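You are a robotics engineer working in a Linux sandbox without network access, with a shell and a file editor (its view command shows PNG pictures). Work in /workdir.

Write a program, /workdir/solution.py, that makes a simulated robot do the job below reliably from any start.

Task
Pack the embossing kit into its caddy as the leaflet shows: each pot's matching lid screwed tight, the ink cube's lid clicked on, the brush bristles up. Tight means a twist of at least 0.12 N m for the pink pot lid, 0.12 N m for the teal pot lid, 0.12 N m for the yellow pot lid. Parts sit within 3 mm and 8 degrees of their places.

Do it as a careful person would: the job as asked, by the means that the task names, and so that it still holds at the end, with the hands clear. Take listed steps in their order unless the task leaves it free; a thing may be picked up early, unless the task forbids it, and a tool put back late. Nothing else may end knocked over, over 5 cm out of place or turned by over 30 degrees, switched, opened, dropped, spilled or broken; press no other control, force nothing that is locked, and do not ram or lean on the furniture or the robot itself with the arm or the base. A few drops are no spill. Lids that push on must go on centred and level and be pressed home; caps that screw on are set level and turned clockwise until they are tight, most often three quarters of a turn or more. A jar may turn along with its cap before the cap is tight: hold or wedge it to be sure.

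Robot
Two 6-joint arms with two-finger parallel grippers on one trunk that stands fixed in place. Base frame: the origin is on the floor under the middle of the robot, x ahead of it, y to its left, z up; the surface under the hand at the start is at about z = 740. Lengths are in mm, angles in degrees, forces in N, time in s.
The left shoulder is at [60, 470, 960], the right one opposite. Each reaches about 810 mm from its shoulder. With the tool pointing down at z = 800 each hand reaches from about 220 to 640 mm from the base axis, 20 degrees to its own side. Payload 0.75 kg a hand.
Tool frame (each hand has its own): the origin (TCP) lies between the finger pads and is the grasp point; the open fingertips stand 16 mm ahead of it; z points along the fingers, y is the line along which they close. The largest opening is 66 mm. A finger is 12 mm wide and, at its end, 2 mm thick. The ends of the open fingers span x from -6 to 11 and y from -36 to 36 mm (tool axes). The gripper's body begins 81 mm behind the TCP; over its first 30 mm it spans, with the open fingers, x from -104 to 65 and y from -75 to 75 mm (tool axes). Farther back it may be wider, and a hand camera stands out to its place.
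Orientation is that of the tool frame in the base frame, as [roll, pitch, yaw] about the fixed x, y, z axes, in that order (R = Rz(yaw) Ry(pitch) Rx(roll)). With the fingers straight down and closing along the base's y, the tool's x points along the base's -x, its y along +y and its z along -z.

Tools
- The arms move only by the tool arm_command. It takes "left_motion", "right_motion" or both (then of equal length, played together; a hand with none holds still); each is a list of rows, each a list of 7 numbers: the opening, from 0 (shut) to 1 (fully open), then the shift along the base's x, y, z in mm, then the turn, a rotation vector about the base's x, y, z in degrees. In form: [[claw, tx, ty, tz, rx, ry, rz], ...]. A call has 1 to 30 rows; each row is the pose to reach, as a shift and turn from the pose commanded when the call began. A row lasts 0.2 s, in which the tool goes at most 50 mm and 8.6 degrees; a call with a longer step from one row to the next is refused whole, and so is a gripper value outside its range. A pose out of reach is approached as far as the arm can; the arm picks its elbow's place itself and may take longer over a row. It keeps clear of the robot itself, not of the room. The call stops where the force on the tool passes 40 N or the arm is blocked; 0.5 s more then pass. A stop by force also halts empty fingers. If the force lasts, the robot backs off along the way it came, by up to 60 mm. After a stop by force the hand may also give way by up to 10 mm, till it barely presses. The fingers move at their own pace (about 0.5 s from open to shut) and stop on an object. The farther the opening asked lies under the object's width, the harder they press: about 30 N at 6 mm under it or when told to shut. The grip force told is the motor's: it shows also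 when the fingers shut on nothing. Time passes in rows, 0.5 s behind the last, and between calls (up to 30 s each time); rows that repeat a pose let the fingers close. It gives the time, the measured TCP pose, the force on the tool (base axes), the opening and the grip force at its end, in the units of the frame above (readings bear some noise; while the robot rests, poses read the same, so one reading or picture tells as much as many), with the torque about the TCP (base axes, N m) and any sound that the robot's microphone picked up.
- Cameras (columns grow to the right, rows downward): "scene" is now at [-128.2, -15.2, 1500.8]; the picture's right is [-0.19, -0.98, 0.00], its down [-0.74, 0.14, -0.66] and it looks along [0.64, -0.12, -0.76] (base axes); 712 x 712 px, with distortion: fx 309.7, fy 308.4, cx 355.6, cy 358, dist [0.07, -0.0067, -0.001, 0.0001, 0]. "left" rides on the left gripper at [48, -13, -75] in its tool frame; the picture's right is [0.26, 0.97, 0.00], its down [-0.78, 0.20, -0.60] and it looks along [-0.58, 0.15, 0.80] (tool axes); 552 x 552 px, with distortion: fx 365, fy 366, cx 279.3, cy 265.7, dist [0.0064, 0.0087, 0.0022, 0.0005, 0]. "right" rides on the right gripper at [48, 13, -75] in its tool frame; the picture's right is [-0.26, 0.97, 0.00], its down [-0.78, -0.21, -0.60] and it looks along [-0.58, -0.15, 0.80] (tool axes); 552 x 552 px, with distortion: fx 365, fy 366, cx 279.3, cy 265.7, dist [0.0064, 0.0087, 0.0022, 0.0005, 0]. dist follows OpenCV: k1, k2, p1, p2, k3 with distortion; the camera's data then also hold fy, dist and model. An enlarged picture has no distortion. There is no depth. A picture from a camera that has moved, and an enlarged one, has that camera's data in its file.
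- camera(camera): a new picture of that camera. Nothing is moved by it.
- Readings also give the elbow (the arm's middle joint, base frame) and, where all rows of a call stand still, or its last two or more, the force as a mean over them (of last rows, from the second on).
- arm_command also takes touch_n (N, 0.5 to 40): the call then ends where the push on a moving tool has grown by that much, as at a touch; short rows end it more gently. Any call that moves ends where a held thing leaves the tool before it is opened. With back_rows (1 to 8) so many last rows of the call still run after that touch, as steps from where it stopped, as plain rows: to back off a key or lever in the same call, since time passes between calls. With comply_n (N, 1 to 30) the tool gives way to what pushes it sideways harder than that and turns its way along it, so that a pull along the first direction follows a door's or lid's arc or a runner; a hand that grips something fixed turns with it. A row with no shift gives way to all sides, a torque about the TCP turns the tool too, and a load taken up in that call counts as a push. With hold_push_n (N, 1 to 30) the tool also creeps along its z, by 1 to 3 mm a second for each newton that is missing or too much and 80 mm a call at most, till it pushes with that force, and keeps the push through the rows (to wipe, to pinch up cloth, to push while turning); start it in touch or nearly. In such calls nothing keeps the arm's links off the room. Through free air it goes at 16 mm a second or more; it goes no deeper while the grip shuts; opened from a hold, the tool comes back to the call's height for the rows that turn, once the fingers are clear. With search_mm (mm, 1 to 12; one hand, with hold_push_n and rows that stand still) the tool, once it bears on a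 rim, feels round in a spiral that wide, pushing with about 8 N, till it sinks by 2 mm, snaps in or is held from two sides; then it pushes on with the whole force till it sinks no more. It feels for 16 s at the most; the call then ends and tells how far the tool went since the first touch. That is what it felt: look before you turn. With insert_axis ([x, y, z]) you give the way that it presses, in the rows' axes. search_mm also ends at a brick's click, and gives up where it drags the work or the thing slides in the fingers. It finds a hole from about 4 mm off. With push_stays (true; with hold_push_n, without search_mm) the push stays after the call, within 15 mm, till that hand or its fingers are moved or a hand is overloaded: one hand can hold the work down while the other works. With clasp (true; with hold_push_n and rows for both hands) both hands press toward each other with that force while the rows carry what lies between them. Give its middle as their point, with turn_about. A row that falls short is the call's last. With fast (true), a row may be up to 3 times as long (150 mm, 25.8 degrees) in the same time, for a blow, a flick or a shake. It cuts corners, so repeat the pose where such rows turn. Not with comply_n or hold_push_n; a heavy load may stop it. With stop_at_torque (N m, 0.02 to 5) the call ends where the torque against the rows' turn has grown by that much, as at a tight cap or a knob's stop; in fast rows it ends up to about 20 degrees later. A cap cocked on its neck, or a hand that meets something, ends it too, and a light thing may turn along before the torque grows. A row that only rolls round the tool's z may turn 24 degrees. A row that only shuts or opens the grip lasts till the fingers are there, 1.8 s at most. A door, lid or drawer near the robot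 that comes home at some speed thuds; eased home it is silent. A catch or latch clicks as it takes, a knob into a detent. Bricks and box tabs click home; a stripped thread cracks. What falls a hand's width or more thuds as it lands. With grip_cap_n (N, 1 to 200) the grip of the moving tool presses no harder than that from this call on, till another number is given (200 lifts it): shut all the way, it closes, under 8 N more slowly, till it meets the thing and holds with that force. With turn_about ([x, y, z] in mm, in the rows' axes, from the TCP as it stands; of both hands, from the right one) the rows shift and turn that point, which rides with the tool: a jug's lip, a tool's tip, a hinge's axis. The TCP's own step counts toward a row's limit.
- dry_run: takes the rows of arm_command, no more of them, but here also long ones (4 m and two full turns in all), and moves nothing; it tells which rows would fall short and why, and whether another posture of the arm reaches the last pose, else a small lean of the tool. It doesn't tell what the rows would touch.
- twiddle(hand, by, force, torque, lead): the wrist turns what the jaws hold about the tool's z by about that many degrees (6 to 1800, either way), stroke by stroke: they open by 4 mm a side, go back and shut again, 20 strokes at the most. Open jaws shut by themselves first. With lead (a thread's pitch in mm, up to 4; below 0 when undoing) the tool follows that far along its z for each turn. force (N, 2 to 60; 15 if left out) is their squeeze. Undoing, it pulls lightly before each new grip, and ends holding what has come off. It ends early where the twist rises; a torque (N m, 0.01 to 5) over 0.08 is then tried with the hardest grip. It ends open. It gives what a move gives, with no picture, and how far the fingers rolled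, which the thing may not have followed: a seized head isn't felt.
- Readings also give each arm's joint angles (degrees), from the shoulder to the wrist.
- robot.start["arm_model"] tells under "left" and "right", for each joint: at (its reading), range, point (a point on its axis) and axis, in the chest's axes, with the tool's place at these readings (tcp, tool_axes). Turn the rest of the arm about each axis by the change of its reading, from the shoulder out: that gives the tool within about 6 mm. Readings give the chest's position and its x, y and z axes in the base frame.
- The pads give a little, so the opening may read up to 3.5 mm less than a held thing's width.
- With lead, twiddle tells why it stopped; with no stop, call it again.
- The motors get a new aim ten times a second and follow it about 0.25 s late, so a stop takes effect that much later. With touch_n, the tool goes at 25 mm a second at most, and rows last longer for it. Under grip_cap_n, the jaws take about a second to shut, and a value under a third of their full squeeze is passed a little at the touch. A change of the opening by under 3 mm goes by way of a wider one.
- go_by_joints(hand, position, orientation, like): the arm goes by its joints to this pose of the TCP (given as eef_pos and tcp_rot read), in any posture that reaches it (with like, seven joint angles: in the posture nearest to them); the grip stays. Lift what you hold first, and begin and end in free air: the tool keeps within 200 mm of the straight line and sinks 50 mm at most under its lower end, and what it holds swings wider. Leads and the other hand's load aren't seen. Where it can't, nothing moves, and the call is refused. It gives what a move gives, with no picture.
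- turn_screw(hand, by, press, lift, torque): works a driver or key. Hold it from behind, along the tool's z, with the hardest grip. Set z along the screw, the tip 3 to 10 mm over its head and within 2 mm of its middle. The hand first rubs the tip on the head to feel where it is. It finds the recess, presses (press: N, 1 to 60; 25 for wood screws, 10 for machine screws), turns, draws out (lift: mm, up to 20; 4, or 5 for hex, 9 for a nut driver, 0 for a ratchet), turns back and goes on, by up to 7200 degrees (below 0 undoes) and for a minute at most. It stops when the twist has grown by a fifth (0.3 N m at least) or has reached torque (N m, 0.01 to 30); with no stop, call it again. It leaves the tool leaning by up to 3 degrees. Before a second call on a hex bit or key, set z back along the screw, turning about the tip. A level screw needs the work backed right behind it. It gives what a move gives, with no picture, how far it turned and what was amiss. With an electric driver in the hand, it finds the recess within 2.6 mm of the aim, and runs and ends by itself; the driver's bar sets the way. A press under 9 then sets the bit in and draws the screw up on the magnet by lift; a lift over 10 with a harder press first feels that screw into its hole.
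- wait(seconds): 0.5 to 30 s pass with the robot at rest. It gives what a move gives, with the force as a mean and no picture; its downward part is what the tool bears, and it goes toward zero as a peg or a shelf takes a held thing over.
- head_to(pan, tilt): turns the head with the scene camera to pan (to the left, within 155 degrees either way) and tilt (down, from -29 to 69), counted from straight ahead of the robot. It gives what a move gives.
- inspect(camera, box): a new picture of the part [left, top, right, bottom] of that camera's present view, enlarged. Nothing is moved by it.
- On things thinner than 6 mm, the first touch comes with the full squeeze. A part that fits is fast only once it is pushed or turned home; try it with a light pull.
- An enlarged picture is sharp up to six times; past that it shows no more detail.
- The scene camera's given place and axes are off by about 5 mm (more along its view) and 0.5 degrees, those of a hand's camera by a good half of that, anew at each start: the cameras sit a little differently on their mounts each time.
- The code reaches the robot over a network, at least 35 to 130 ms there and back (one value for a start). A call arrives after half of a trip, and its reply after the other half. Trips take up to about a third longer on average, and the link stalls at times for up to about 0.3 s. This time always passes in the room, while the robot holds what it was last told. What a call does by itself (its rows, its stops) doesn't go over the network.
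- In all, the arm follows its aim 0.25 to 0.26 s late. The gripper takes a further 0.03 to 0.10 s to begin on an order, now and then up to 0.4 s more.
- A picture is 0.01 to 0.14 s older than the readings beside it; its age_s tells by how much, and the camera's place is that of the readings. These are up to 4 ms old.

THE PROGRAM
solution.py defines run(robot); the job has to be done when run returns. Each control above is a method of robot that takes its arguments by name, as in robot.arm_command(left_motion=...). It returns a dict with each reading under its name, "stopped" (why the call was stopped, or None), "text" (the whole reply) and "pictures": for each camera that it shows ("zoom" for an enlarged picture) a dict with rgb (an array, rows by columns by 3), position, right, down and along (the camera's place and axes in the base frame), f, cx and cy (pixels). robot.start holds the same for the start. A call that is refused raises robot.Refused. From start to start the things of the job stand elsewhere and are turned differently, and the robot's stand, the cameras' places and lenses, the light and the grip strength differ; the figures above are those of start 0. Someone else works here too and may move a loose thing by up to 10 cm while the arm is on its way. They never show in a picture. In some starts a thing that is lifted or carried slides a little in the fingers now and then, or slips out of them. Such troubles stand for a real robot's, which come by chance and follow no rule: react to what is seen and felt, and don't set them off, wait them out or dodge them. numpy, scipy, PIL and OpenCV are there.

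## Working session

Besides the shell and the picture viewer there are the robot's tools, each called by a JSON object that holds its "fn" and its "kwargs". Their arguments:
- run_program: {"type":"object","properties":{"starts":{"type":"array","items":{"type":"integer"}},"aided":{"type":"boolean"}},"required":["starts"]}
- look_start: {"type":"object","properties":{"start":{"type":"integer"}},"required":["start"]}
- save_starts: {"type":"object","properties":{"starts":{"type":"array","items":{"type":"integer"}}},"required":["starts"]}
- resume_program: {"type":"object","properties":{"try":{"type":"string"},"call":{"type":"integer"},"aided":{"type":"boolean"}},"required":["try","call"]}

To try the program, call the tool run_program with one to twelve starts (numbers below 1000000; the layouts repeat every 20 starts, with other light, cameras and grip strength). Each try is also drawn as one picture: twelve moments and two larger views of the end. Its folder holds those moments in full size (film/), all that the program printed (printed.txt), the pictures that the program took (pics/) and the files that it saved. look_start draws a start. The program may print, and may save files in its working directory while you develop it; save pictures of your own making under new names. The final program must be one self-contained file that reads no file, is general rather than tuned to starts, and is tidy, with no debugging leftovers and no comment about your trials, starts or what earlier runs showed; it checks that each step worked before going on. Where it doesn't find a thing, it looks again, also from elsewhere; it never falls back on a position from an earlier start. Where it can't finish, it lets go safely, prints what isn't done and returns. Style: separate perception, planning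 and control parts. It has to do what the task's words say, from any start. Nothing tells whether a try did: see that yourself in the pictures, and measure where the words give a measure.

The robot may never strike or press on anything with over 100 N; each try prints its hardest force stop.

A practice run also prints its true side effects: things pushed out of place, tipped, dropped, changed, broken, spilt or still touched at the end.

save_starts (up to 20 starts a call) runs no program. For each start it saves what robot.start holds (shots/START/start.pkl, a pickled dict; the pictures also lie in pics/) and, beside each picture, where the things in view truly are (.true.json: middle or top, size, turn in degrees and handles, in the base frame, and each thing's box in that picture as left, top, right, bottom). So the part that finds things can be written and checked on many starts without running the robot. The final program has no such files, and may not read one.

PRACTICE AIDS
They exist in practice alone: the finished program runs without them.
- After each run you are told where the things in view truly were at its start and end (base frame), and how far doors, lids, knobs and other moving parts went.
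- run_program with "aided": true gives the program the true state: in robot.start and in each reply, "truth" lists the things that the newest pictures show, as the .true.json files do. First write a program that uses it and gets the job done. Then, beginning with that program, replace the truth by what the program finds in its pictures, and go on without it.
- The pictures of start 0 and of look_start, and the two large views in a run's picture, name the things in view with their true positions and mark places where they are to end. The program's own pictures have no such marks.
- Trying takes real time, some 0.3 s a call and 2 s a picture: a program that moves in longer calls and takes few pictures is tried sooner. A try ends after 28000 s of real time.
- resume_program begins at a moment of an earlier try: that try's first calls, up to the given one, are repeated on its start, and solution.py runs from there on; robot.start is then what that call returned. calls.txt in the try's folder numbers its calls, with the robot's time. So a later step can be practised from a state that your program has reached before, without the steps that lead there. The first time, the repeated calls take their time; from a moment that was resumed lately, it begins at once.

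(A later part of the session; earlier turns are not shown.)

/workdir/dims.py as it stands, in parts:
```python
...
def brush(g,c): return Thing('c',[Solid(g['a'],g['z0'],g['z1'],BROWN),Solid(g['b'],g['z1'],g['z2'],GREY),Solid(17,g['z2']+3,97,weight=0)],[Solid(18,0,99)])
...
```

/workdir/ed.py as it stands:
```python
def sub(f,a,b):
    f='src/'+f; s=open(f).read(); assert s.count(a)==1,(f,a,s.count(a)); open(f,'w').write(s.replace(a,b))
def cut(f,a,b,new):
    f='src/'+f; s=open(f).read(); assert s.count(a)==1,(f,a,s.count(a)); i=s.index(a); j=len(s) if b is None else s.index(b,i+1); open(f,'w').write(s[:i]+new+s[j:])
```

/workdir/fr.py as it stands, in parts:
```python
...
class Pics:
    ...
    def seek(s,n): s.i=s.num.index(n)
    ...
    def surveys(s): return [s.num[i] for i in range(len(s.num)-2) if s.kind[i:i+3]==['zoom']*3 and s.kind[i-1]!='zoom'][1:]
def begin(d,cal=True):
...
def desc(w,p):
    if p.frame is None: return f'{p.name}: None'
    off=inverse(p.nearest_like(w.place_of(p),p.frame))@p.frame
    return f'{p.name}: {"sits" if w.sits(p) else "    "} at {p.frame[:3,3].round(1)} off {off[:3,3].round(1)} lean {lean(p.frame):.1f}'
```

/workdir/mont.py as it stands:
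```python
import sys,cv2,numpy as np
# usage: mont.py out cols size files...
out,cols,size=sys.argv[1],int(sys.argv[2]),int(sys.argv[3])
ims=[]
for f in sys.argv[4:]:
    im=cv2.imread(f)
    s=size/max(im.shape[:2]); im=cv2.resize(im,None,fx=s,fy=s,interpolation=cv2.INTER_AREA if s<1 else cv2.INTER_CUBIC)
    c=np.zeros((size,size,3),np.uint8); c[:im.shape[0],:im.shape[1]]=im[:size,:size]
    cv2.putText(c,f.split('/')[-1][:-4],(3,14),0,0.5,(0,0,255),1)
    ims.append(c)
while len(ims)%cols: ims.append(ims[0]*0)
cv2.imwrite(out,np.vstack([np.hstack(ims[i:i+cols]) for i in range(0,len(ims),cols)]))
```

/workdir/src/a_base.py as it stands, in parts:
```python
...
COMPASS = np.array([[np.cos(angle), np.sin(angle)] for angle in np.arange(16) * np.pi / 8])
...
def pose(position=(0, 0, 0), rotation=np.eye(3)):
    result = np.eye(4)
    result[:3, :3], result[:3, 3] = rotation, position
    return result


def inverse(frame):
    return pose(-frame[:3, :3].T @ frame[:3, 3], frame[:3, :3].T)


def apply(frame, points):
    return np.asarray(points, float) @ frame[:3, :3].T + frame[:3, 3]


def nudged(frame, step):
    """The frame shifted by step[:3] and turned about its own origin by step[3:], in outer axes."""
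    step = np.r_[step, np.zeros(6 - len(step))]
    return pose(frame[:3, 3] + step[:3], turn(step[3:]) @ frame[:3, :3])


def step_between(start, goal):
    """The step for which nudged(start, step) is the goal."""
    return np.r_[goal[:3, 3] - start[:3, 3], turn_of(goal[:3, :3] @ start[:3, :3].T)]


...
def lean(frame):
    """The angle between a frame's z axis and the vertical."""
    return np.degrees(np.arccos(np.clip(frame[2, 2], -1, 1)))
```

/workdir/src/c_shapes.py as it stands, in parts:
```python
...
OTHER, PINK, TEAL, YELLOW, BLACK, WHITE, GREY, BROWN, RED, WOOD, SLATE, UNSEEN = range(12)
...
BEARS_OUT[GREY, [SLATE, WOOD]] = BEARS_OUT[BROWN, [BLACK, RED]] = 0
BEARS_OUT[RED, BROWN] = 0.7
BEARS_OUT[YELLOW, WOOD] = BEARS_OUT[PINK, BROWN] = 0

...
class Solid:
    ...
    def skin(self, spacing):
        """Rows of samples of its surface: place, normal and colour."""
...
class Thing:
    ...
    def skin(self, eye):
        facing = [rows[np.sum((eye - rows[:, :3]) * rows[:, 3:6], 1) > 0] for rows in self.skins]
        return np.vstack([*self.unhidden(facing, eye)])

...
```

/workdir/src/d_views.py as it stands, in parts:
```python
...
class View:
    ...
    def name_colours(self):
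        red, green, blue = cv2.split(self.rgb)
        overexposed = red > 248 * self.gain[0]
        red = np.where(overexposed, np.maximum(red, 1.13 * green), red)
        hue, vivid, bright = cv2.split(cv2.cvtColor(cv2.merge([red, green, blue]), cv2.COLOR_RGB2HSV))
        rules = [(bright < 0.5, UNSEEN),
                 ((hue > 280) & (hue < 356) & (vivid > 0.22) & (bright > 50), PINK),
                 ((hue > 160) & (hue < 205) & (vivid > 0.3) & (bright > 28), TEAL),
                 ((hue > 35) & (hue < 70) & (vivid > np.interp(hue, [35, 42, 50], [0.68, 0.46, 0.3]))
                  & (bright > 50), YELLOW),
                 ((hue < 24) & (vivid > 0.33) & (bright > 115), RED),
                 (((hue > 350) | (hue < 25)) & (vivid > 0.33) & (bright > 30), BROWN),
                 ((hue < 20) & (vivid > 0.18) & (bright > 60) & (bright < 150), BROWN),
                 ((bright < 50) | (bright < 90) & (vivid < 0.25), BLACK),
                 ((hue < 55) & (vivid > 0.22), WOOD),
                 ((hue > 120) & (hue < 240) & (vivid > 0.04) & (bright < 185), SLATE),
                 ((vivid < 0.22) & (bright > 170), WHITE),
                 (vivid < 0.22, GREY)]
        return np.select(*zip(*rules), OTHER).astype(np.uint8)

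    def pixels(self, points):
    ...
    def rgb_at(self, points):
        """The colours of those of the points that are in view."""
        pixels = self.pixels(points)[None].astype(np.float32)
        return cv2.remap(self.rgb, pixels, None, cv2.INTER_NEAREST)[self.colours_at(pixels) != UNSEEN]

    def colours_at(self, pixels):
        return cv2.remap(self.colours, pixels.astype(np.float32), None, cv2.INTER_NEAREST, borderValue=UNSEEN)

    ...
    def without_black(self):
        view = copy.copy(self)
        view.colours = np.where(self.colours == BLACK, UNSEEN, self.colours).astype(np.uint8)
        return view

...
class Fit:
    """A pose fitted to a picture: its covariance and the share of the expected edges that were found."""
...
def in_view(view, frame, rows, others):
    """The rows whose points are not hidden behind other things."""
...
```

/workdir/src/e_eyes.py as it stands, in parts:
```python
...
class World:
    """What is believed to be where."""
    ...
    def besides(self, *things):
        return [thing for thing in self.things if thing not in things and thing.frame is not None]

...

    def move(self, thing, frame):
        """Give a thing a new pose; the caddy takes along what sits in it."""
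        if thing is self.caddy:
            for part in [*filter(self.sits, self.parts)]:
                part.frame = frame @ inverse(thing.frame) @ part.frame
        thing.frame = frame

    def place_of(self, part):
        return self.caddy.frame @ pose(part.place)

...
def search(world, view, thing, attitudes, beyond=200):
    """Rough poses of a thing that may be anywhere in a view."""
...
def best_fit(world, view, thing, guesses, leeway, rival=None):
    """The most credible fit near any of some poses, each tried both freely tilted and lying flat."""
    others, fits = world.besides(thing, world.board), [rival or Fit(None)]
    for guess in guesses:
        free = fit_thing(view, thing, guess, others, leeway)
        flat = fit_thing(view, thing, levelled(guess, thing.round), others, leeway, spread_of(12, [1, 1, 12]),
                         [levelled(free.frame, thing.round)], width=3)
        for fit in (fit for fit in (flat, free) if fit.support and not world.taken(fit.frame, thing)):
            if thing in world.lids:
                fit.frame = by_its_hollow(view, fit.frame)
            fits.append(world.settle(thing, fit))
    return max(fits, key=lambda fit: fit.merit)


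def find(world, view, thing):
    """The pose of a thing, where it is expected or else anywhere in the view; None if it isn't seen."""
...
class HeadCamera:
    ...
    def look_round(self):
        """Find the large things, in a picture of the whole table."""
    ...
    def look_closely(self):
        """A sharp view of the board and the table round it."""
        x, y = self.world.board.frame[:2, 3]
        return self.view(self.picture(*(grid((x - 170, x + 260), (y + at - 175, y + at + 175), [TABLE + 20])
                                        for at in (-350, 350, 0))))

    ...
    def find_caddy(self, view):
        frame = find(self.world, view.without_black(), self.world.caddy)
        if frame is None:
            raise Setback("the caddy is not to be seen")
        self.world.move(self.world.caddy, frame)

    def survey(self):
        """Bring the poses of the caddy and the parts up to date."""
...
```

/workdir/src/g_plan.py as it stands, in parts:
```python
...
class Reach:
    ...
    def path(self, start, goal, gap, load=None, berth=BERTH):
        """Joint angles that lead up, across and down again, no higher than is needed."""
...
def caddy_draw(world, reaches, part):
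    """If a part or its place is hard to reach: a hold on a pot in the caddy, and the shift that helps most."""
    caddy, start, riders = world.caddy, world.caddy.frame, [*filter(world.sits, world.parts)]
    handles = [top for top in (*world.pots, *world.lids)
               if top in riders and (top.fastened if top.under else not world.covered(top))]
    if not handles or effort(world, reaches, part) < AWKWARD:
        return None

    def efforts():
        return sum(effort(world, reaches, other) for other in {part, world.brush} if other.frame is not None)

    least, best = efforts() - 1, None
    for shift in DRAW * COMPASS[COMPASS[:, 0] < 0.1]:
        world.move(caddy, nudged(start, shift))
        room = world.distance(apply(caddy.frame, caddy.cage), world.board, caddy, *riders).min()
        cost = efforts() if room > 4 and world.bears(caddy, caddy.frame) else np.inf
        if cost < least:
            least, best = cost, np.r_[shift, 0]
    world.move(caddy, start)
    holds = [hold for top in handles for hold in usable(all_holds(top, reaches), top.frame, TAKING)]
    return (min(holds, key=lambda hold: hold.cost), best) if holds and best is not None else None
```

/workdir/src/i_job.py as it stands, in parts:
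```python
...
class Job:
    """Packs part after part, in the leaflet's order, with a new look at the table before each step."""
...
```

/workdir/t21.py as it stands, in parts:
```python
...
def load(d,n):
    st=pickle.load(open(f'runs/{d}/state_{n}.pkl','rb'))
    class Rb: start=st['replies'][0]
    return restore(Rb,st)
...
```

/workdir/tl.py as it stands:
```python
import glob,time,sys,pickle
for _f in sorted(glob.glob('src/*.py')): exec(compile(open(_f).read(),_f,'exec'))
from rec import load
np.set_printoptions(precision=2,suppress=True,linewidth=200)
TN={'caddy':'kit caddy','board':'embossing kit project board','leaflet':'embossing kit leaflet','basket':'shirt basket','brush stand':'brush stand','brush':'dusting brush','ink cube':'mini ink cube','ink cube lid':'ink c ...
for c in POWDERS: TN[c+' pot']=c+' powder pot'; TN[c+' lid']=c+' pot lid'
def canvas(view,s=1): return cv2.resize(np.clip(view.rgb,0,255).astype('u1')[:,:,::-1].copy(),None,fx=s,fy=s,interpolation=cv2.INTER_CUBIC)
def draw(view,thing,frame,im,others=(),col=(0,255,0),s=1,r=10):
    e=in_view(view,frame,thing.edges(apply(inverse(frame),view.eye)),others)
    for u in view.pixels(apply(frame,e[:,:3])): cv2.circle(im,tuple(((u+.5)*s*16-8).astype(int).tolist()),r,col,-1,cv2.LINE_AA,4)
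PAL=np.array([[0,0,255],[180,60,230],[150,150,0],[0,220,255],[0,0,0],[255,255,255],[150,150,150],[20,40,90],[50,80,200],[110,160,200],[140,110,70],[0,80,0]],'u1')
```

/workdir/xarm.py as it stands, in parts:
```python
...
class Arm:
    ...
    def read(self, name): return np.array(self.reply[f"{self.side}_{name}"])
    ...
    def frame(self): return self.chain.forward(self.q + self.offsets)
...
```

```bash
cd /workdir && cat > /tmp/b.py <<'EOF'
import glob,re,collections,numpy as np
D=collections.defaultdict(list)
for f in sorted(glob.glob('runs/0[456]*/log.txt')):
    if f[5:8] not in('044','045','046','047','056','057','059','061'): continue
    part=None; input_=False; seq=[]
    for l in open(f):
        m=re.search(r'\]\s+carry\s+(.*)',l)
        if m: part=m[1].strip()
        if re.search(r'\]\s+put (left|right) None',l): input_=True; seq=[]
        if input_:
            m=re.search(r'= lower \(\) left ([-\d.]+)',l)
            if m: seq.append(float(m[1]))
            if '= let_go' in l or '!!' in l:
                k='screw lid' if part.endswith(' lid') and 'cube' not in part else 'pot' if 'pot' in part else part
                D[k].append((seq,'!!' in l,f[5:-8])); input_=False
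for k,v in D.items():
    one=[s[0] for s,bad,_ in v if len(s)==1]
    print(k,len(v),'direct',np.percentile(one,[0,10,50,90,97,100]).round(1))
    print('   ',[(s,'BAD' if b else '',n[:3]+n[9:]) for s,b,n in v if len(s)>1])
EOF
python /tmp/b.py; cat > /tmp/a.py <<'EOF'
exec(open('fr.py').read())
r,job=begin('062_start147',False); w=job.world
_s=World.settle; V=[None]
def st(self,th,f):
    raw=f.frame; f=_s(self,th,f)
    if th.name==V[0]: print('   ',raw[:3,3],f'lean {lean(raw):.1f}',f.frame[:3,3],f'sup {f.support:.2f} like {f.likeness:.2f} shown {f.shown:.2f} doubt {f.doubt:.2f} credit {f.credit:.2f} merit {f.merit:.2f}')
    return f
World.settle=st
S=r.surveys(); print(S)
for n in S[2:]:
    r.seek(n); job.head.survey(); print(n,desc(w,w.brush),'|',desc(w,w.cube_lid))
    if w.brush.frame is None: break
V[0]='brush'; r.seek(n); job.head.survey(); print(w.place_of(w.brush)[:3,3])
pickle.dump({t.name:t.frame for t in w.things},open('/tmp/w147.pkl','wb'))
EOF
python /tmp/a.py; P=runs/062_start147/pics; python mont.py v/m.png 2 800 $P/842_zoom.png $P/844_right.png
```

```text
pot 171 direct [-1.9 -0.4  0.4  1.   1.6  3.1]
    [([16.0, 1.8], '', '04440'), ([12.0, 5.7, 5.6, 5.7], 'BAD', '04548'), ([15.3, 1.2], '', '04753'), ([13.0, 12.8], 'BAD', '05674'), ([12.5, 12.8], 'BAD', '05674'), ([13.0, -0.1], '', '05674'), ([16.0, 2.3], '', '05784')]
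screw lid 177 direct [0.6 2.4 3.2 4.1 4.4 4.8]
    [([15.5, 15.2, 14.8, 14.5], 'BAD', '04548'), ([14.8, 14.0, 13.9, 13.5], 'BAD', '04548'), ([15.0, 14.5, 13.6, 13.5], 'BAD', '04548'), ([5.0, 4.4], '', '05790'), ([9.7, 4.8], '', '061103'), ([7.5, 2.6], '', '061117'), ([9.0, 4.1], '', '061131')]
ink cube 56 direct [-1.3 -0.9 -0.2  0.6  0.8  0.9]
    []
ink cube lid 54 direct [-0.8  0.3  1.2  2.2  2.6  3. ]
    [([7.7, 7.0, 6.6, 6.6], 'BAD', '04548'), ([7.1, 2.1], '', '061103')]
brush 65 direct [-1.1 -0.7  0.4  1.4  2.2  2.7]
    [([14.5, 14.4, 14.3, 14.0], 'BAD', '04543'), ([15.0, 14.7], 'BAD', '05799'), ([13.6, 12.8], 'BAD', '059103')]
[41, 69, 106, 150, 182, 220, 256, 308, 348, 389, 441, 482, 524, 577, 611, 653, 690, 728, 765, 803, 840, 877, 914, 951, 988, 1025, 1062, 1099]
106 brush:      at [ 469.7 -340.8  802.5] off [-382.8  -59.    -2.4] lean 0.4 | ink cube lid:      at [ 459.1 -414.9  746. ] off [-372.7 -161.1  -37.4] lean 0.0
150 brush:      at [ 469.7 -340.8  802.5] off [-383.1  -59.5   -2.6] lean 0.1 | ink cube lid:      at [ 459.1 -414.9  746. ] off [-372.7 -161.7  -37.6] lean 0.0
182 brush:      at [ 469.7 -340.8  802.5] off [-382.9  -59.4   -2.7] lean 0.1 | ink cube lid:      at [ 459.1 -414.9  746. ] off [-372.6 -161.6  -37.7] lean 0.0
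220 brush:      at [ 469.8 -340.8  802.5] off [-383.6  -55.7   -2.6] lean 0.1 | ink cube lid:      at [ 459.1 -414.9  746. ] off [-375.3 -158.1  -37.6] lean 0.0
256 brush:      at [ 469.6 -340.9  802.5] off [-382.7  -58.8   -2.6] lean 0.1 | ink cube lid:      at [ 459.1 -414.9  746. ] off [-372.7 -160.9  -37.6] lean 0.0
308 brush:      at [ 469.4 -341.   802.5] off [-381.9  -61.7   -2.6] lean 0.1 | ink cube lid:      at [ 459.1 -414.9  746. ] off [-370.2 -163.5  -37.6] lean 0.0
348 brush:      at [ 469.5 -341.   802.5] off [-382.5  -60.9   -2.6] lean 0.1 | ink cube lid:      at [ 459.1 -414.9  746. ] off [-371.2 -163.1  -37.6] lean 0.0
389 brush:      at [ 469.3 -341.   802.6] off [-382.5  -61.9   -2.6] lean 0.1 | ink cube lid:      at [ 459.1 -414.9  746. ] off [-370.6 -164.1  -37.6] lean 0.0
441 brush:      at [ 469.2 -341.1  802.5] off [-381.7  -63.8   -2.6] lean 0.1 | ink cube lid:      at [ 459.1 -414.9  746. ] off [-368.6 -165.7  -37.6] lean 0.0
482 brush:      at [ 469.2 -341.1  802.5] off [-382.8  -65.6   -2.6] lean 0.1 | ink cube lid:      at [ 459.1 -414.9  746. ] off [-368.7 -168.1  -37.6] lean 0.0
524 brush:      at [ 469.1 -341.1  802.5] off [-383.1  -66.7   -2.6] lean 0.1 | ink cube lid:      at [ 459.1 -414.9  746. ] off [-368.2 -169.5  -37.6] lean 0.0
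577 brush:      at [ 469.  -340.9  802.5] off [-383.7  -68.2   -2.6] lean 0.1 | ink cube lid:      at [ 459.1 -414.9  746. ] off [-368.  -171.5  -37.6] lean 0.0
611 brush:      at [ 469.  -340.9  802.5] off [-383.8  -68.1   -2.6] lean 0.1 | ink cube lid:      at [ 459.1 -414.9  746. ] off [-368.1 -171.3  -37.6] lean 0.0
653 brush:      at [ 469.  -340.9  802.5] off [-385.3  -63.6   -2.6] lean 0.1 | ink cube lid: sits at [484.7  -8.  783.8] off [-0.1  0.2 -0. ] lean 0.3
690 brush: None | ink cube lid: sits at [484.7  -8.  783.8] off [-0.1  0.2 -0.1] lean 0.3
    [389.69  41.54 804.99] lean 0.0 [390.35  41.61 804.95] sup 0.79 like 0.03 shown 0.88 doubt 0.00 credit 0.22 merit 0.41
    [389.6   41.54 804.51] lean 1.8 [390.38  41.62 804.97] sup 0.80 like 0.04 shown 0.88 doubt 0.00 credit 0.22 merit 0.42
    [ 463.62 -339.08  799.56] lean 0.0 [ 465.75 -340.45  800.99] sup 0.19 like -0.26 shown 0.84 doubt 0.00 credit 0.22 merit -0.03
    [ 463.44 -339.56  800.06] lean 1.6 [ 465.79 -340.82  801.2 ] sup 0.21 like -0.21 shown 0.85 doubt 0.00 credit 0.22 merit 0.00
    [389.69  41.54 804.99] lean 0.0 [390.35  41.61 804.95] sup 0.79 like 0.03 shown 0.88 doubt 0.00 credit 0.22 merit 0.41
    [389.6   41.54 804.51] lean 1.8 [390.38  41.62 804.97] sup 0.80 like 0.04 shown 0.88 doubt 0.00 credit 0.22 merit 0.42
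    [ 463.62 -339.08  799.56] lean 0.0 [ 465.75 -340.45  800.99] sup 0.19 like -0.26 shown 0.84 doubt 0.00 credit 0.22 merit -0.03
    [ 463.44 -339.56  800.06] lean 1.6 [ 465.79 -340.82  801.2 ] sup 0.21 like -0.21 shown 0.85 doubt 0.00 credit 0.22 merit 0.00
[391.    41.68 805.45]
```

View /workdir/v/m.png

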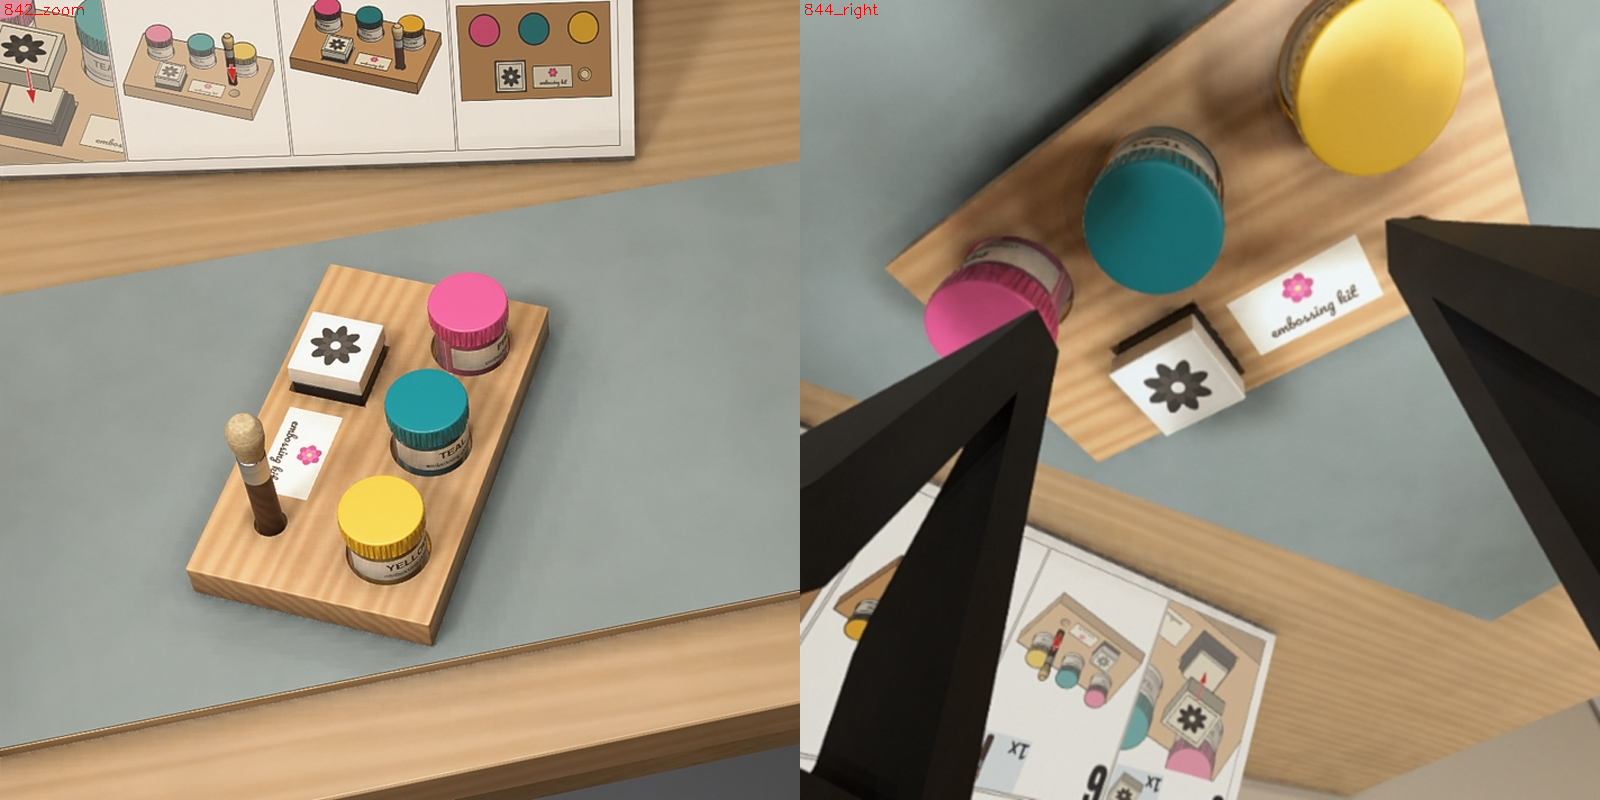

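```bash
cd /workdir && cat > t26.py <<'EOF'
"""cache, per run, the head calibration and the last survey's view with all parts at their places"""
exec(open('fr.py').read()); cv2.setNumThreads(1)
from multiprocessing import Pool
def one(d):
    f=f'/tmp/head_{d}.pkl'
    if os.path.exists(f): return
    r=Pics(d); job=Job(r); job.head.look_round()
    r.seek(r.surveys()[-1]); v=job.head.look_closely(); job.head.find_caddy(v)
    pickle.dump((job.head.wide.frame,job.head.gain,{t.name:t.frame for t in job.world.things}),open(f,'wb'))
def cached(d):
    r=Pics(d); job=Job(r); job.head.wide.frame,job.head.gain,F=pickle.load(open(f'/tmp/head_{d}.pkl','rb'))
    for t in job.world.things: t.frame=F[t.name]
    return r,job
RUNS=[d[5:] for t in('056','057','058','061','062') for d in sorted(glob.glob(f'runs/{t}_*'))]
if __name__=='__main__' and len(sys.argv)>1 and sys.argv[1]=='cache':
    with Pool(2) as p: p.map(one,RUNS,1)
EOF
time python t26.py cache; cat > /tmp/a.py <<'EOF'
exec(open('t26.py').read())
N='OTHER PINK TEAL YELLOW BLACK WHITE GREY BROWN RED WOOD SLATE UNSEEN'.split()
def one(d):
    r,job=cached(d); w=job.world; r.seek(r.surveys()[-1]); v=job.head.look_closely()
    for p in w.parts: p.frame=w.place_of(p)
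    b=w.brush; fit=best_fit(w,v,b,[b.frame],6)
    sk=in_view(v,fit.frame,b.skin(apply(inverse(fit.frame),v.eye)),w.besides(b,w.board)); s=f'{d} sup {fit.support:.2f} like {fit.likeness:.2f} q {fit.quality:.2f}'
    for c in(BROWN,GREY,WOOD):
        P=apply(fit.frame,sk[sk[:,6]==c,:3]); hsv=cv2.cvtColor(v.rgb_at(P)[None],cv2.COLOR_RGB2HSV)[0]
        cs=Counter(v.colours_at(v.pixels(P)[None])[0]); m=np.median(hsv,0)
        s+=f' | {m[0]:.0f} {m[1]:.2f} {m[2]:.0f} '+' '.join(f'{N[k][:3]}{100*n//len(P)}' for k,n in cs.most_common(2))
    s+=' | '+' '.join(f'{best_fit(w,v,p,[p.frame],6).quality:.2f}' for p in (*w.lids,w.cube_lid))
    return s
with Pool(2) as p: print('\n'.join(p.map(one,RUNS)))
EOF
time python /tmp/a.py
```

```text
multiprocessing.pool.RemoteTraceback: 
"""
Traceback (most recent call last):
  File "/workdir/t26.py", line 8, in one
    r.seek(r.surveys()[-1]); v=job.head.look_closely(); job.head.find_caddy(v)
                                                        ~~~~~~~~~~~~~~~~~~~^^^
  File "src/e_eyes.py", line 268, in find_caddy
    raise Setback("the caddy is not to be seen")
Setback: the caddy is not to be seen
"""

The above exception was the direct cause of the following exception:

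Traceback (most recent call last):
  File "/workdir/t26.py", line 16, in <module>
    with Pool(2) as p: p.map(one,RUNS,1)
                       ~~~~~^^^^^^^^^^^^
Setback: the caddy is not to be seen

real	3m59.923s
user	7m48.747s
sys	0m4.333s
multiprocessing.pool.RemoteTraceback: 
"""
Traceback (most recent call last):
  File "/tmp/a.py", line 4, in one
    r,job=cached(d); w=job.world; r.seek(r.surveys()[-1]); v=job.head.look_closely()
          ~~~~~~^^^
  File "<string>", line 11, in cached
FileNotFoundError: [Errno 2] No such file or directory: '/tmp/head_056_start85.pkl'
"""

The above exception was the direct cause of the following exception:

Traceback (most recent call last):
  File "/tmp/a.py", line 14, in <module>
    with Pool(2) as p: print('\n'.join(p.map(one,RUNS)))
                                       ~~~~~^^^^^^^^^^
FileNotFoundError: [Errno 2] No such file or directory: '/tmp/head_056_start85.pkl'

real	0m1.715s
user	0m2.617s
sys	0m0.184s
```

```bash
cd /workdir && sed -i "s|^if __name__=='__main__' and len|if sys.argv[1:]!=['cache']: print('uncached',[d for d in RUNS if not os.path.exists(f'/tmp/head_{d}.pkl')]); RUNS=[d for d in RUNS if os.path.exists(f'/tmp/head_{d}.pkl')]\nif __name__=='__main__' and len|" t26.py; time python /tmp/a.py
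```

```text
uncached ['056_start74', '056_start76', '056_start77', '056_start78', '056_start80', '056_start82', '056_start85', '057_start81', '057_start83', '057_start84', '057_start86', '057_start87', '057_start90', '057_start93', '058_start100', '058_start101', '058_start102', '058_start103', '058_start104', '058_start105', '058_start106', '058_start107', '058_start110', '061_start103', '061_start113', '061_start114', '061_start117', '061_start121', '061_start123', '061_start125', '061_start130', '062_start140', '062_start141', '062_start142', '062_start143', '062_start144', '062_start145', '062_start146', '062_start147', '062_start150']
056_start75 sup 0.81 like 0.51 q 0.66 | 25 0.44 80 WOO53 BRO46 | 38 0.13 128 GRE83 WOO16 | 39 0.27 156 WOO82 WHI14 | 0.92 0.92 0.94 0.94
057_start88 sup 0.82 like 0.52 q 0.67 | 25 0.46 72 WOO53 BRO41 | 58 0.06 118 GRE71 SLA17 | 38 0.28 149 WOO89 GRE5 | 0.94 0.92 0.98 0.95
057_start89 sup 0.81 like 0.71 q 0.76 | 24 0.45 75 BRO65 WOO32 | 33 0.07 121 GRE89 WHI7 | 38 0.29 164 WOO91 WHI5 | 0.95 0.94 0.97 0.94
057_start91 sup 0.81 like 0.37 q 0.59 | 26 0.44 74 WOO59 BRO34 | 71 0.05 121 GRE67 SLA21 | 41 0.27 160 WOO89 GRE7 | 0.94 0.93 0.98 0.94
057_start92 sup 0.85 like 0.57 q 0.71 | 25 0.45 73 BRO49 WOO47 | 48 0.05 117 GRE100 | 39 0.26 157 WOO87 WHI7 | 0.89 0.93 0.98 0.94
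057_start99 sup 0.90 like 0.39 q 0.65 | 26 0.45 77 WOO59 BRO37 | 55 0.06 121 GRE89 SLA10 | 41 0.26 160 WOO73 WHI19 | 0.94 0.94 0.98 0.93
058_start108 sup 0.88 like 0.55 q 0.72 | 25 0.48 70 BRO48 WOO47 | 31 0.08 120 GRE82 WOO10 | 36 0.28 155 WOO85 GRE8 | 0.94 0.92 0.97 0.94
058_start109 sup 0.81 like 0.66 q 0.73 | 25 0.46 77 BRO53 WOO41 | 29 0.09 122 GRE85 WOO7 | 36 0.29 160 WOO91 GRE5 | 0.94 0.95 0.96 0.95
058_start111 sup 0.84 like 0.48 q 0.66 | 25 0.45 64 BRO50 WOO38 | 68 0.04 109 GRE85 WOO7 | 38 0.27 139 WOO75 WHI15 | 0.94 0.92 0.98 0.95
061_start112 sup 0.84 like 0.49 q 0.66 | 26 0.47 75 WOO54 BRO41 | 44 0.07 119 GRE85 WOO14 | 39 0.27 158 WOO78 GRE10 | 0.90 0.92 0.97 0.94
061_start119 sup 0.83 like 0.53 q 0.68 | 25 0.45 77 BRO50 WOO49 | 50 0.07 123 GRE82 WOO17 | 40 0.27 152 WOO77 WHI17 | 0.90 0.93 0.94 0.94
061_start128 sup 0.82 like 0.47 q 0.64 | 26 0.45 73 WOO54 BRO42 | 44 0.05 120 GRE67 SLA17 | 39 0.27 152 WOO84 WHI8 | 0.91 0.93 0.98 0.94
061_start131 sup 0.86 like 0.29 q 0.57 | 26 0.45 64 WOO66 BRO23 | 57 0.04 122 GRE85 SLA10 | 39 0.27 144 WOO87 WHI8 | 0.94 0.92 0.98 0.94
062_start148 sup 0.85 like 0.53 q 0.69 | 26 0.48 73 WOO52 BRO41 | 44 0.05 117 GRE89 WOO7 | 38 0.27 158 WOO89 GRE8 | 0.92 0.92 0.97 0.95
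062_start149 sup 0.81 like 0.55 q 0.68 | 25 0.47 73 BRO53 WOO41 | 34 0.09 122 GRE96 WOO3 | 37 0.28 159 WOO87 WHI7 | 0.93 0.92 0.97 0.94
062_start151 sup 0.86 like 0.45 q 0.66 | 25 0.45 59 BRO50 WOO42 | 67 0.05 106 GRE71 SLA14 | 39 0.27 126 WOO82 WHI8 | 0.95 0.90 0.96 0.98
real	0m3.960s
user	0m6.878s
sys	0m0.486s
```

```bash
cd /workdir && head -qn1 t1[0-9].py t2[0-5].py | cut -c1-200; cat > /tmp/e.py <<'EOF'
import re
s=open('t26.py').read()
s=s.replace("    r.seek(r.surveys()[-1]); v=job.head.look_closely(); job.head.find_caddy(v)\n","    job.head.find_caddy(job.head.look_closely())\n")
open('t26.py','w').write(s)
EOF
python /tmp/e.py; cat > /tmp/c.py <<'EOF'
exec(open('t26.py').read())
L=['062_start140','062_start141','062_start142','062_start143','062_start144','062_start145','062_start146','062_start147','062_start150','061_start114','061_start117','061_start130','058_start107','057_start87','056_start76','056_start78','058_start104','058_start105']
with Pool(2) as p: p.map(one,L,1)
EOF
time python /tmp/c.py | cut -c1-50
cat > /tmp/d.py <<'EOF'
exec(open('t26.py').read())
_s=World.settle
def st(self,th,f):
    raw=f.frame; f=_s(self,th,f)
    print('   ',f.frame[:3,3],f'yaw {np.degrees(np.arctan2(f.frame[1,0],f.frame[0,0])):.0f} sup {f.support:.2f} like {f.likeness:.2f} shown {f.shown:.2f} doubt {f.doubt:.2f} q {f.quality:.2f}')
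    return f
World.settle=st
for d in ('062_start141','062_start147'):
    r,job=cached(d); w=job.world; r.seek(r.surveys()[-1]); v=job.head.look_closely(); print(d,w.caddy.frame[:3,3]); w.caddy.frame=None
    find(w,v.without_black(),w.caddy)
EOF
python /tmp/d.py | cut -c1-150
```

```text
"""t10.py try a b side lidname : per call tip reading vs truth"""
"""t11.py try... : lid heights seen vs true thread angle, for several z priors"""
"""t12.py [start...]: board levelling on recorded first looks"""
"""t13.py: brush in-hand bias vs model size"""
"""t14.py try:call,call... : measure cases: raw crop, samples by support, colour names -> v/a.png"""
"""t15.py try... : support/likeness of measure fits, true and with the belief displaced -> /tmp/sl.pkl, v/a.png"""
"""t16.py try... : finger fits in the calibration pictures, from the nominal mount"""
"""t17.py try : crops of flipped parts, head and hand -> v/a.png"""
"""share of hollow edge found on lids, head and hand"""
"""t19.py try:state : offline routes for fallen parts"""
"""t20.py try:state:name ... : head crop round the true place, with colour names -> v/a.png"""
import os; os.environ['OMP_NUM_THREADS']='1'
"""t22.py out tries.. : offline plans at every saved state that was followed by a carry"""
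"""t23.py tries: outcome of direct puts by kind and pitch (grasp_at sign)"""
"""t24.py N : random caddy poses; can every step be planned?"""
import os; os.environ['OMP_NUM_THREADS']='1'
uncached ['056_start74', '056_start76', '056_start
uncached ['056_start74', '056_start77', '056_start80', '056_start82', '056_start85', '057_start81', '057_start83', '057_start84', '057_start86', '057_
062_start141 [454.82  54.92 760.03]
    [454.41  57.33 760.04] yaw 4 sup 0.54 like 0.19 shown 0.98 doubt 0.00 q 0.37
    [454.41  57.33 760.04] yaw 4 sup 0.54 like 0.19 shown 0.98 doubt 0.00 q 0.37
    [ 419.19 -491.82  760.08] yaw 90 sup 0.13 like 0.71 shown 1.00 doubt 0.00 q 0.19
    [ 421.96 -492.82  758.8 ] yaw 88 sup 0.10 like 0.69 shown 1.00 doubt 0.00 q 0.16
    [717.35 195.28 750.99] yaw 1 sup 0.11 like 0.78 shown 0.77 doubt 0.00 q 0.17
    [711.63 193.06 763.15] yaw 3 sup 0.13 like 0.78 shown 0.75 doubt 0.02 q 0.18
    [756.98 246.33 751.21] yaw 5 sup 0.07 like 0.43 shown 0.86 doubt 0.07 q 0.03
    [710.05 239.6  759.53] yaw 5 sup 0.11 like 0.83 shown 1.00 doubt 0.03 q 0.14
    [ 435.08 -496.16  751.  ] yaw -90 sup 0.06 like 0.51 shown 1.00 doubt 0.00 q 0.08
    [ 426.37 -493.48  758.87] yaw -92 sup 0.08 like 0.68 shown 1.00 doubt 0.00 q 0.11
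    [741.63 244.79 751.06] yaw -175 sup 0.06 like 0.52 shown 0.93 doubt 0.01 q 0.07
    [696.33 237.66 763.41] yaw -174 sup 0.11 like 0.66 shown 1.00 doubt 0.04 q 0.12
062_start147 [440.26 -22.48 759.87]
    [437.4  -20.11 759.89] yaw 152 sup 0.51 like 0.16 shown 0.96 doubt 0.01 q 0.33
    [437.39 -20.11 759.88] yaw 152 sup 0.51 like 0.16 shown 0.96 doubt 0.01 q 0.32
    [ 230.6  -254.66  751.05] yaw 90 sup 0.19 like 0.77 shown 0.50 doubt 0.01 q 0.27
    [ 227.78 -253.83  775.19] yaw 88 sup 0.22 like 0.75 shown 0.56 doubt 0.02 q 0.31
    [ 428.95 -494.21  759.99] yaw 90 sup 0.13 like 0.62 shown 1.00 doubt 0.00 q 0.19
    [ 430.16 -493.91  757.96] yaw 90 sup 0.10 like 0.62 shown 1.00 doubt 0.00 q 0.15
    [ 677.1  -312.97  750.95] yaw -90 sup 0.10 like 0.58 shown 0.89 doubt 0.00 q 0.15
    [ 668.38 -310.97  764.14] yaw -86 sup 0.12 like 0.66 shown 0.89 doubt 0.03 q 0.15
    [ 230.64 -136.31  751.  ] yaw 90 sup 0.23 like 0.70 shown 0.50 doubt 0.00 q 0.34
    [ 230.67 -147.94  768.7 ] yaw 91 sup 0.23 like 0.77 shown 0.50 doubt 0.00 q 0.34
    [ 433.24 -494.2   760.  ] yaw -90 sup 0.08 like 0.62 shown 1.00 doubt 0.00 q 0.12
    [ 418.43 -494.09  759.88] yaw -90 sup 0.12 like 0.75 shown 1.00 doubt 0.00 q 0.18
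real	1m17.299s
user	2m30.541s
sys	0m1.406s
```

```bash
cd /workdir && cat > /tmp/e.py <<'EOF'
from ed import *
sub('e_eyes.py','''    def move(self, thing, frame):
        """Give a thing a new pose; the caddy takes along what sits in it."""
        if thing is self.caddy:
            for part in [*filter(self.sits, self.parts)]:
                part.frame = frame @ inverse(thing.frame) @ part.frame
        thing.frame = frame
''','''    def riders(self, thing):
        """The parts that move along with a thing."""
        return [*filter(self.sits, self.parts)] if thing is self.caddy else []

    def move(self, thing, frame):
        for part in self.riders(thing):
            part.frame = frame @ inverse(thing.frame) @ part.frame
        thing.frame = frame

    def around(self, thing, frame):
        """What else would stand on the table if a thing were moved to a pose."""
        riders = [*map(copy.copy, self.riders(thing))]
        for part in riders:
            part.frame = frame @ inverse(thing.frame) @ part.frame
        return self.besides(thing, self.board, *self.riders(thing)) + riders
''')
sub('e_eyes.py','''    others, fits = world.besides(thing, world.board), [rival or Fit(None)]
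    for guess in guesses:
''','''    fits = [rival or Fit(None)]
    for guess in guesses:
        others = world.around(thing, guess)
''')
sub('g_plan.py','''[*filter(world.sits, world.parts)]''','''world.riders(world.caddy)''')
sub('d_views.py','''                 (((hue > 350) | (hue < 25)) & (vivid > 0.33) & (bright > 30), BROWN),
''','''                 (((hue > 350) | (hue < np.where(bright < 100, 30, 25))) & (vivid > 0.33) & (bright > 30), BROWN),
''')
sub('c_shapes.py','''BEARS_OUT[RED, BROWN] = 0.7
''','''BEARS_OUT[[RED, WOOD], BROWN] = 0.7, 0.3
''')
EOF
PYTHONPATH=. python /tmp/e.py; python /tmp/a.py | cut -c1-170; cat > /tmp/d.py <<'EOF'
exec(open('t26.py').read())
def one(d):
    rng=np.random.default_rng(int(d.split('start')[1]))
    r,job=cached(d); w=job.world; r.seek(r.surveys()[-1]); v=job.head.look_closely()
    for p in w.parts: p.frame=w.place_of(p)
    job.head.find_caddy(v); true=w.caddy.frame
    w.move(w.caddy,nudged(true,np.r_[COMPASS[rng.integers(16)]*rng.uniform(20,100),0,0,0,rng.uniform(-30,30)]))
    try: job.head.find_caddy(v)
    except Setback as e: return f'{d} {e}'
    return f'{d[9:]} {np.abs(step_between(true,w.caddy.frame)).max():.1f}'
with Pool(2) as p: print('; '.join(p.map(one,RUNS)))
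EOF
time python /tmp/d.py | tail -1; cat t15.py
```

```text
uncached ['056_start74', '056_start77', '056_start80', '056_start82', '056_start85', '057_start81', '057_start83', '057_start84', '057_start86', '057_start90', '057_start
056_start75 sup 0.81 like 0.75 q 0.78 | 25 0.44 80 BRO82 WOO17 | 38 0.13 128 GRE83 WOO16 | 39 0.27 156 WOO82 WHI14 | 0.92 0.92 0.94 0.94
056_start76 sup 0.82 like 0.69 q 0.76 | 26 0.49 79 BRO69 WOO22 | 51 0.11 122 GRE71 WOO28 | 41 0.26 165 WOO78 WHI15 | 0.90 0.95 0.92 0.91
056_start78 sup 0.85 like 0.80 q 0.82 | 27 0.49 83 BRO67 WOO29 | 34 0.16 138 WOO42 GRE42 | 41 0.28 167 WOO89 SLA7 | 0.94 0.86 0.93 0.90
057_start87 sup 0.83 like 0.69 q 0.75 | 27 0.48 82 BRO55 WOO41 | 31 0.18 146 GRE56 WOO31 | 37 0.27 161 WOO73 WHI15 | 0.92 0.90 0.89 0.88
057_start88 sup 0.82 like 0.76 q 0.79 | 25 0.46 72 BRO77 WOO21 | 58 0.06 118 GRE71 SLA17 | 38 0.28 149 WOO89 GRE5 | 0.94 0.92 0.98 0.95
057_start89 sup 0.81 like 0.79 q 0.80 | 24 0.45 75 BRO84 WOO14 | 33 0.07 121 GRE89 WHI7 | 38 0.29 164 WOO91 WHI5 | 0.95 0.94 0.97 0.94
057_start91 sup 0.83 like 0.72 q 0.78 | 26 0.44 74 BRO75 WOO23 | 71 0.05 121 GRE67 SLA21 | 41 0.26 160 WOO89 GRE7 | 0.94 0.93 0.98 0.94
057_start92 sup 0.85 like 0.79 q 0.82 | 25 0.45 73 BRO82 WOO17 | 48 0.05 117 GRE100 | 39 0.26 157 WOO87 WHI7 | 0.89 0.93 0.98 0.94
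057_start99 sup 0.90 like 0.64 q 0.77 | 26 0.45 77 BRO70 WOO28 | 55 0.06 121 GRE89 SLA10 | 41 0.26 160 WOO73 WHI19 | 0.94 0.94 0.98 0.93
058_start104 sup 0.80 like 0.78 q 0.79 | 25 0.47 79 BRO81 WOO17 | 32 0.12 132 GRE45 WOO35 | 38 0.27 159 WOO79 GRE11 | 0.87 0.92 0.97 0.89
058_start105 sup 0.84 like 0.69 q 0.76 | 29 0.46 83 BRO56 WOO40 | 34 0.13 132 GRE59 WOO29 | 40 0.26 154 WOO71 WHI10 | 0.87 0.93 0.94 0.86
058_start107 sup 0.79 like 0.62 q 0.71 | 24 0.49 83 BRO71 WOO20 | 31 0.10 145 GRE53 WOO31 | 38 0.25 170 WOO62 WHI29 | 0.91 0.95 0.98 0.87
058_start108 sup 0.88 like 0.80 q 0.84 | 25 0.48 70 BRO79 WOO19 | 31 0.08 120 GRE82 WOO10 | 36 0.28 155 WOO85 GRE8 | 0.94 0.92 0.97 0.94
058_start109 sup 0.81 like 0.84 q 0.83 | 25 0.46 77 BRO81 WOO17 | 29 0.09 122 GRE85 WOO7 | 36 0.29 160 WOO91 GRE5 | 0.94 0.95 0.96 0.95
058_start111 sup 0.84 like 0.71 q 0.78 | 25 0.45 64 BRO84 WOO13 | 68 0.04 109 GRE85 WOO7 | 38 0.27 139 WOO75 WHI15 | 0.94 0.92 0.98 0.95
061_start112 sup 0.84 like 0.76 q 0.80 | 26 0.47 75 BRO75 WOO23 | 44 0.07 119 GRE85 WOO14 | 39 0.27 158 WOO78 GRE10 | 0.90 0.92 0.97 0.94
061_start114 sup 0.86 like 0.61 q 0.73 | 26 0.50 75 BRO89 WOO9 | 35 0.14 142 GRE43 WOO34 | 40 0.26 152 WOO68 GRE14 | 0.94 0.92 0.92 0.85
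061_start117 sup 0.84 like 0.77 q 0.81 | 24 0.51 76 BRO78 WOO20 | 32 0.23 145 WOO53 GRE42 | 37 0.30 165 WOO98 WHI1 | 0.92 0.95 0.95 0.94
061_start119 sup 0.83 like 0.66 q 0.75 | 25 0.45 77 BRO76 WOO23 | 50 0.07 123 GRE82 WOO17 | 40 0.27 152 WOO77 WHI17 | 0.90 0.93 0.94 0.94
061_start128 sup 0.82 like 0.71 q 0.76 | 26 0.45 73 BRO76 WOO23 | 44 0.05 120 GRE67 SLA17 | 39 0.27 152 WOO84 WHI8 | 0.91 0.93 0.98 0.94
061_start130 sup 0.84 like 0.68 q 0.76 | 24 0.44 77 BRO72 WOO26 | 34 0.09 132 GRE71 WOO25 | 38 0.26 149 WOO68 WHI18 | 0.91 0.92 0.98 0.93
061_start131 sup 0.86 like 0.75 q 0.80 | 26 0.45 64 BRO85 WOO13 | 57 0.04 122 GRE85 SLA10 | 39 0.27 144 WOO87 WHI8 | 0.94 0.92 0.98 0.94
062_start140 sup 0.25 like 0.26 q 0.25 | 32 0.40 151 WOO55 BRO37 | 39 0.16 156 WOO42 SLA39 | 36 0.33 166 WOO100 | 0.91 0.92 0.05 0.91
062_start141 sup 0.85 like 0.79 q 0.82 | 25 0.47 79 BRO87 WOO11 | 36 0.11 134 WOO46 GRE42 | 38 0.30 158 WOO91 WHI8 | 0.88 0.90 0.95 0.89
062_start142 sup 0.91 like 0.75 q 0.83 | 24 0.54 69 BRO83 WOO16 | 31 0.23 133 WOO67 GRE32 | 37 0.29 152 WOO91 WHI5 | 0.93 0.92 0.95 0.94
062_start143 sup 0.88 like 0.64 q 0.76 | 24 0.52 76 BRO80 WOO15 | 33 0.22 141 WOO46 GRE42 | 39 0.28 147 WOO77 WHI14 | 0.89 0.88 0.95 0.93
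062_start144 sup 0.82 like 0.72 q 0.77 | 26 0.47 79 BRO75 WOO23 | 34 0.14 141 GRE51 WOO35 | 39 0.28 153 WOO76 GRE13 | 0.90 0.91 0.96 0.84
062_start145 sup 0.88 like 0.69 q 0.78 | 28 0.45 83 BRO56 WOO40 | 33 0.14 142 GRE48 WOO33 | 39 0.26 153 WOO73 WHI15 | 0.80 0.91 0.92 0.86
062_start146 sup 0.86 like 0.76 q 0.81 | 25 0.53 73 BRO84 WOO12 | 34 0.24 134 WOO51 GRE34 | 39 0.29 150 WOO86 GRE10 | 0.91 0.95 0.93 0.85
062_start147 sup 0.79 like 0.60 q 0.70 | 27 0.51 67 BRO74 WOO19 | 37 0.18 125 GRE60 WOO39 | 41 0.27 139 WOO76 WHI18 | 0.93 0.97 0.98 0.89
062_start148 sup 0.84 like 0.81 q 0.83 | 26 0.48 73 BRO74 WOO23 | 45 0.04 117 GRE89 WOO10 | 38 0.28 158 WOO91 GRE7 | 0.92 0.92 0.97 0.95
062_start149 sup 0.81 like 0.79 q 0.80 | 25 0.47 72 BRO85 WOO14 | 34 0.09 122 GRE96 WOO3 | 37 0.28 159 WOO89 GRE5 | 0.93 0.92 0.97 0.94
062_start150 sup 0.84 like 0.70 q 0.77 | 25 0.48 82 BRO75 WOO23 | 35 0.09 127 GRE67 WHI14 | 39 0.28 164 WOO83 WHI13 | 0.91 0.88 0.94 0.91
062_start151 sup 0.84 like 0.71 q 0.78 | 25 0.44 60 BRO85 WOO13 | 79 0.05 104 GRE71 SLA17 | 39 0.27 126 WOO82 WHI10 | 0.95 0.90 0.96 0.98
75 0.0; 056_start76 the caddy is not to be seen; 056_start78 the caddy is not to be seen; 87 0.0; 88 0.0; 89 0.0; 91 0.0; 92 0.0; 99 0.0; 058_start104 the caddy is not to be seen; 105 0.0; 058_start107 the caddy is not to be seen; 108 0.0; 109 0.0; 111 0.0; 112 0.0; 114 0.0; 061_start117 the caddy is not to be seen; 119 0.0; 128 0.0; 061_start130 the caddy is not to be seen; 131 0.0; 140 0.0; 141 0.0; 142 0.0; 143 0.0; 062_start144 the caddy is not to be seen; 062_start145 the caddy is not to be seen; 062_start146 the caddy is not to be seen; 147 0.0; 148 0.0; 149 0.0; 062_start150 the caddy is not to be seen; 151 0.0
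"""t15.py try... : support/likeness of measure fits, true and with the belief displaced -> /tmp/sl.pkl, v/a.png"""
import sys; A=sys.argv[1:]; sys.argv=['x']
exec(open('t5.py').read().split("if __name__")[0])
def fitof(cam,thing,load,shift):
    world, view = cam.world, cam.clear_view(*([load.cage] if load else []))
    seated = thing in world.parts and world.sits(thing)
    if seated: world.move(world.caddy,nudged(world.caddy.frame,shift))
    else: world.move(thing,nudged(thing.frame,shift))
    if thing is world.brush and not seated: world.stand.frame=nudged(world.stand.frame,shift)
    if seated or thing is world.caddy:
        start, others = levelled(thing.frame), world.besides(thing, world.board)
        freedom = spread_of([5, 5, (4 if thing.under else 0.2) if seated else 1], [0.2, 0.2, 2])
        return seated,max((fit_thing(view, thing, start, others, leeway, freedom, width=width) for leeway,width in ((8,4),(8,10),(25,10))),key=lambda fit: fit.support)
    return seated,best_fit(world, view, thing, [thing.frame], 25, best_fit(world, view, thing, [thing.frame], 10))
def two(a):
    d,k=a; out=[]; rng=np.random.default_rng(k[1]); base=None
    for r in (0,rng.uniform(12,30),rng.uniform(30,100)):
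        job,h,th=prepare(d,k); s,f=fitof(h.camera,th,h.load,r*COMPASS[rng.integers(16)])
        if r==0: base=f.frame
        off=99 if f.frame is None or base is None else np.linalg.norm((f.frame-base)[:3,3])
        out.append((d,k[1],th.name,s,r,off,f.support,f.likeness,f.shown))
    return out
if __name__=='__main__':
    todo=[]
    for d in A:
        cs=[k for k in cases(d) if k[0]=='measure']; todo+=[(d,k) for i,k in enumerate(cs) if i<3 or len({c[4] for c in cs[i-3:i+1]})>1]
    with Pool(2) as p: res=sum(p.map(two,todo,4),[])
    pickle.dump(res,open('/tmp/sl.pkl','wb'))
real	1m55.789s
user	3m26.323s
sys	0m1.148s
```

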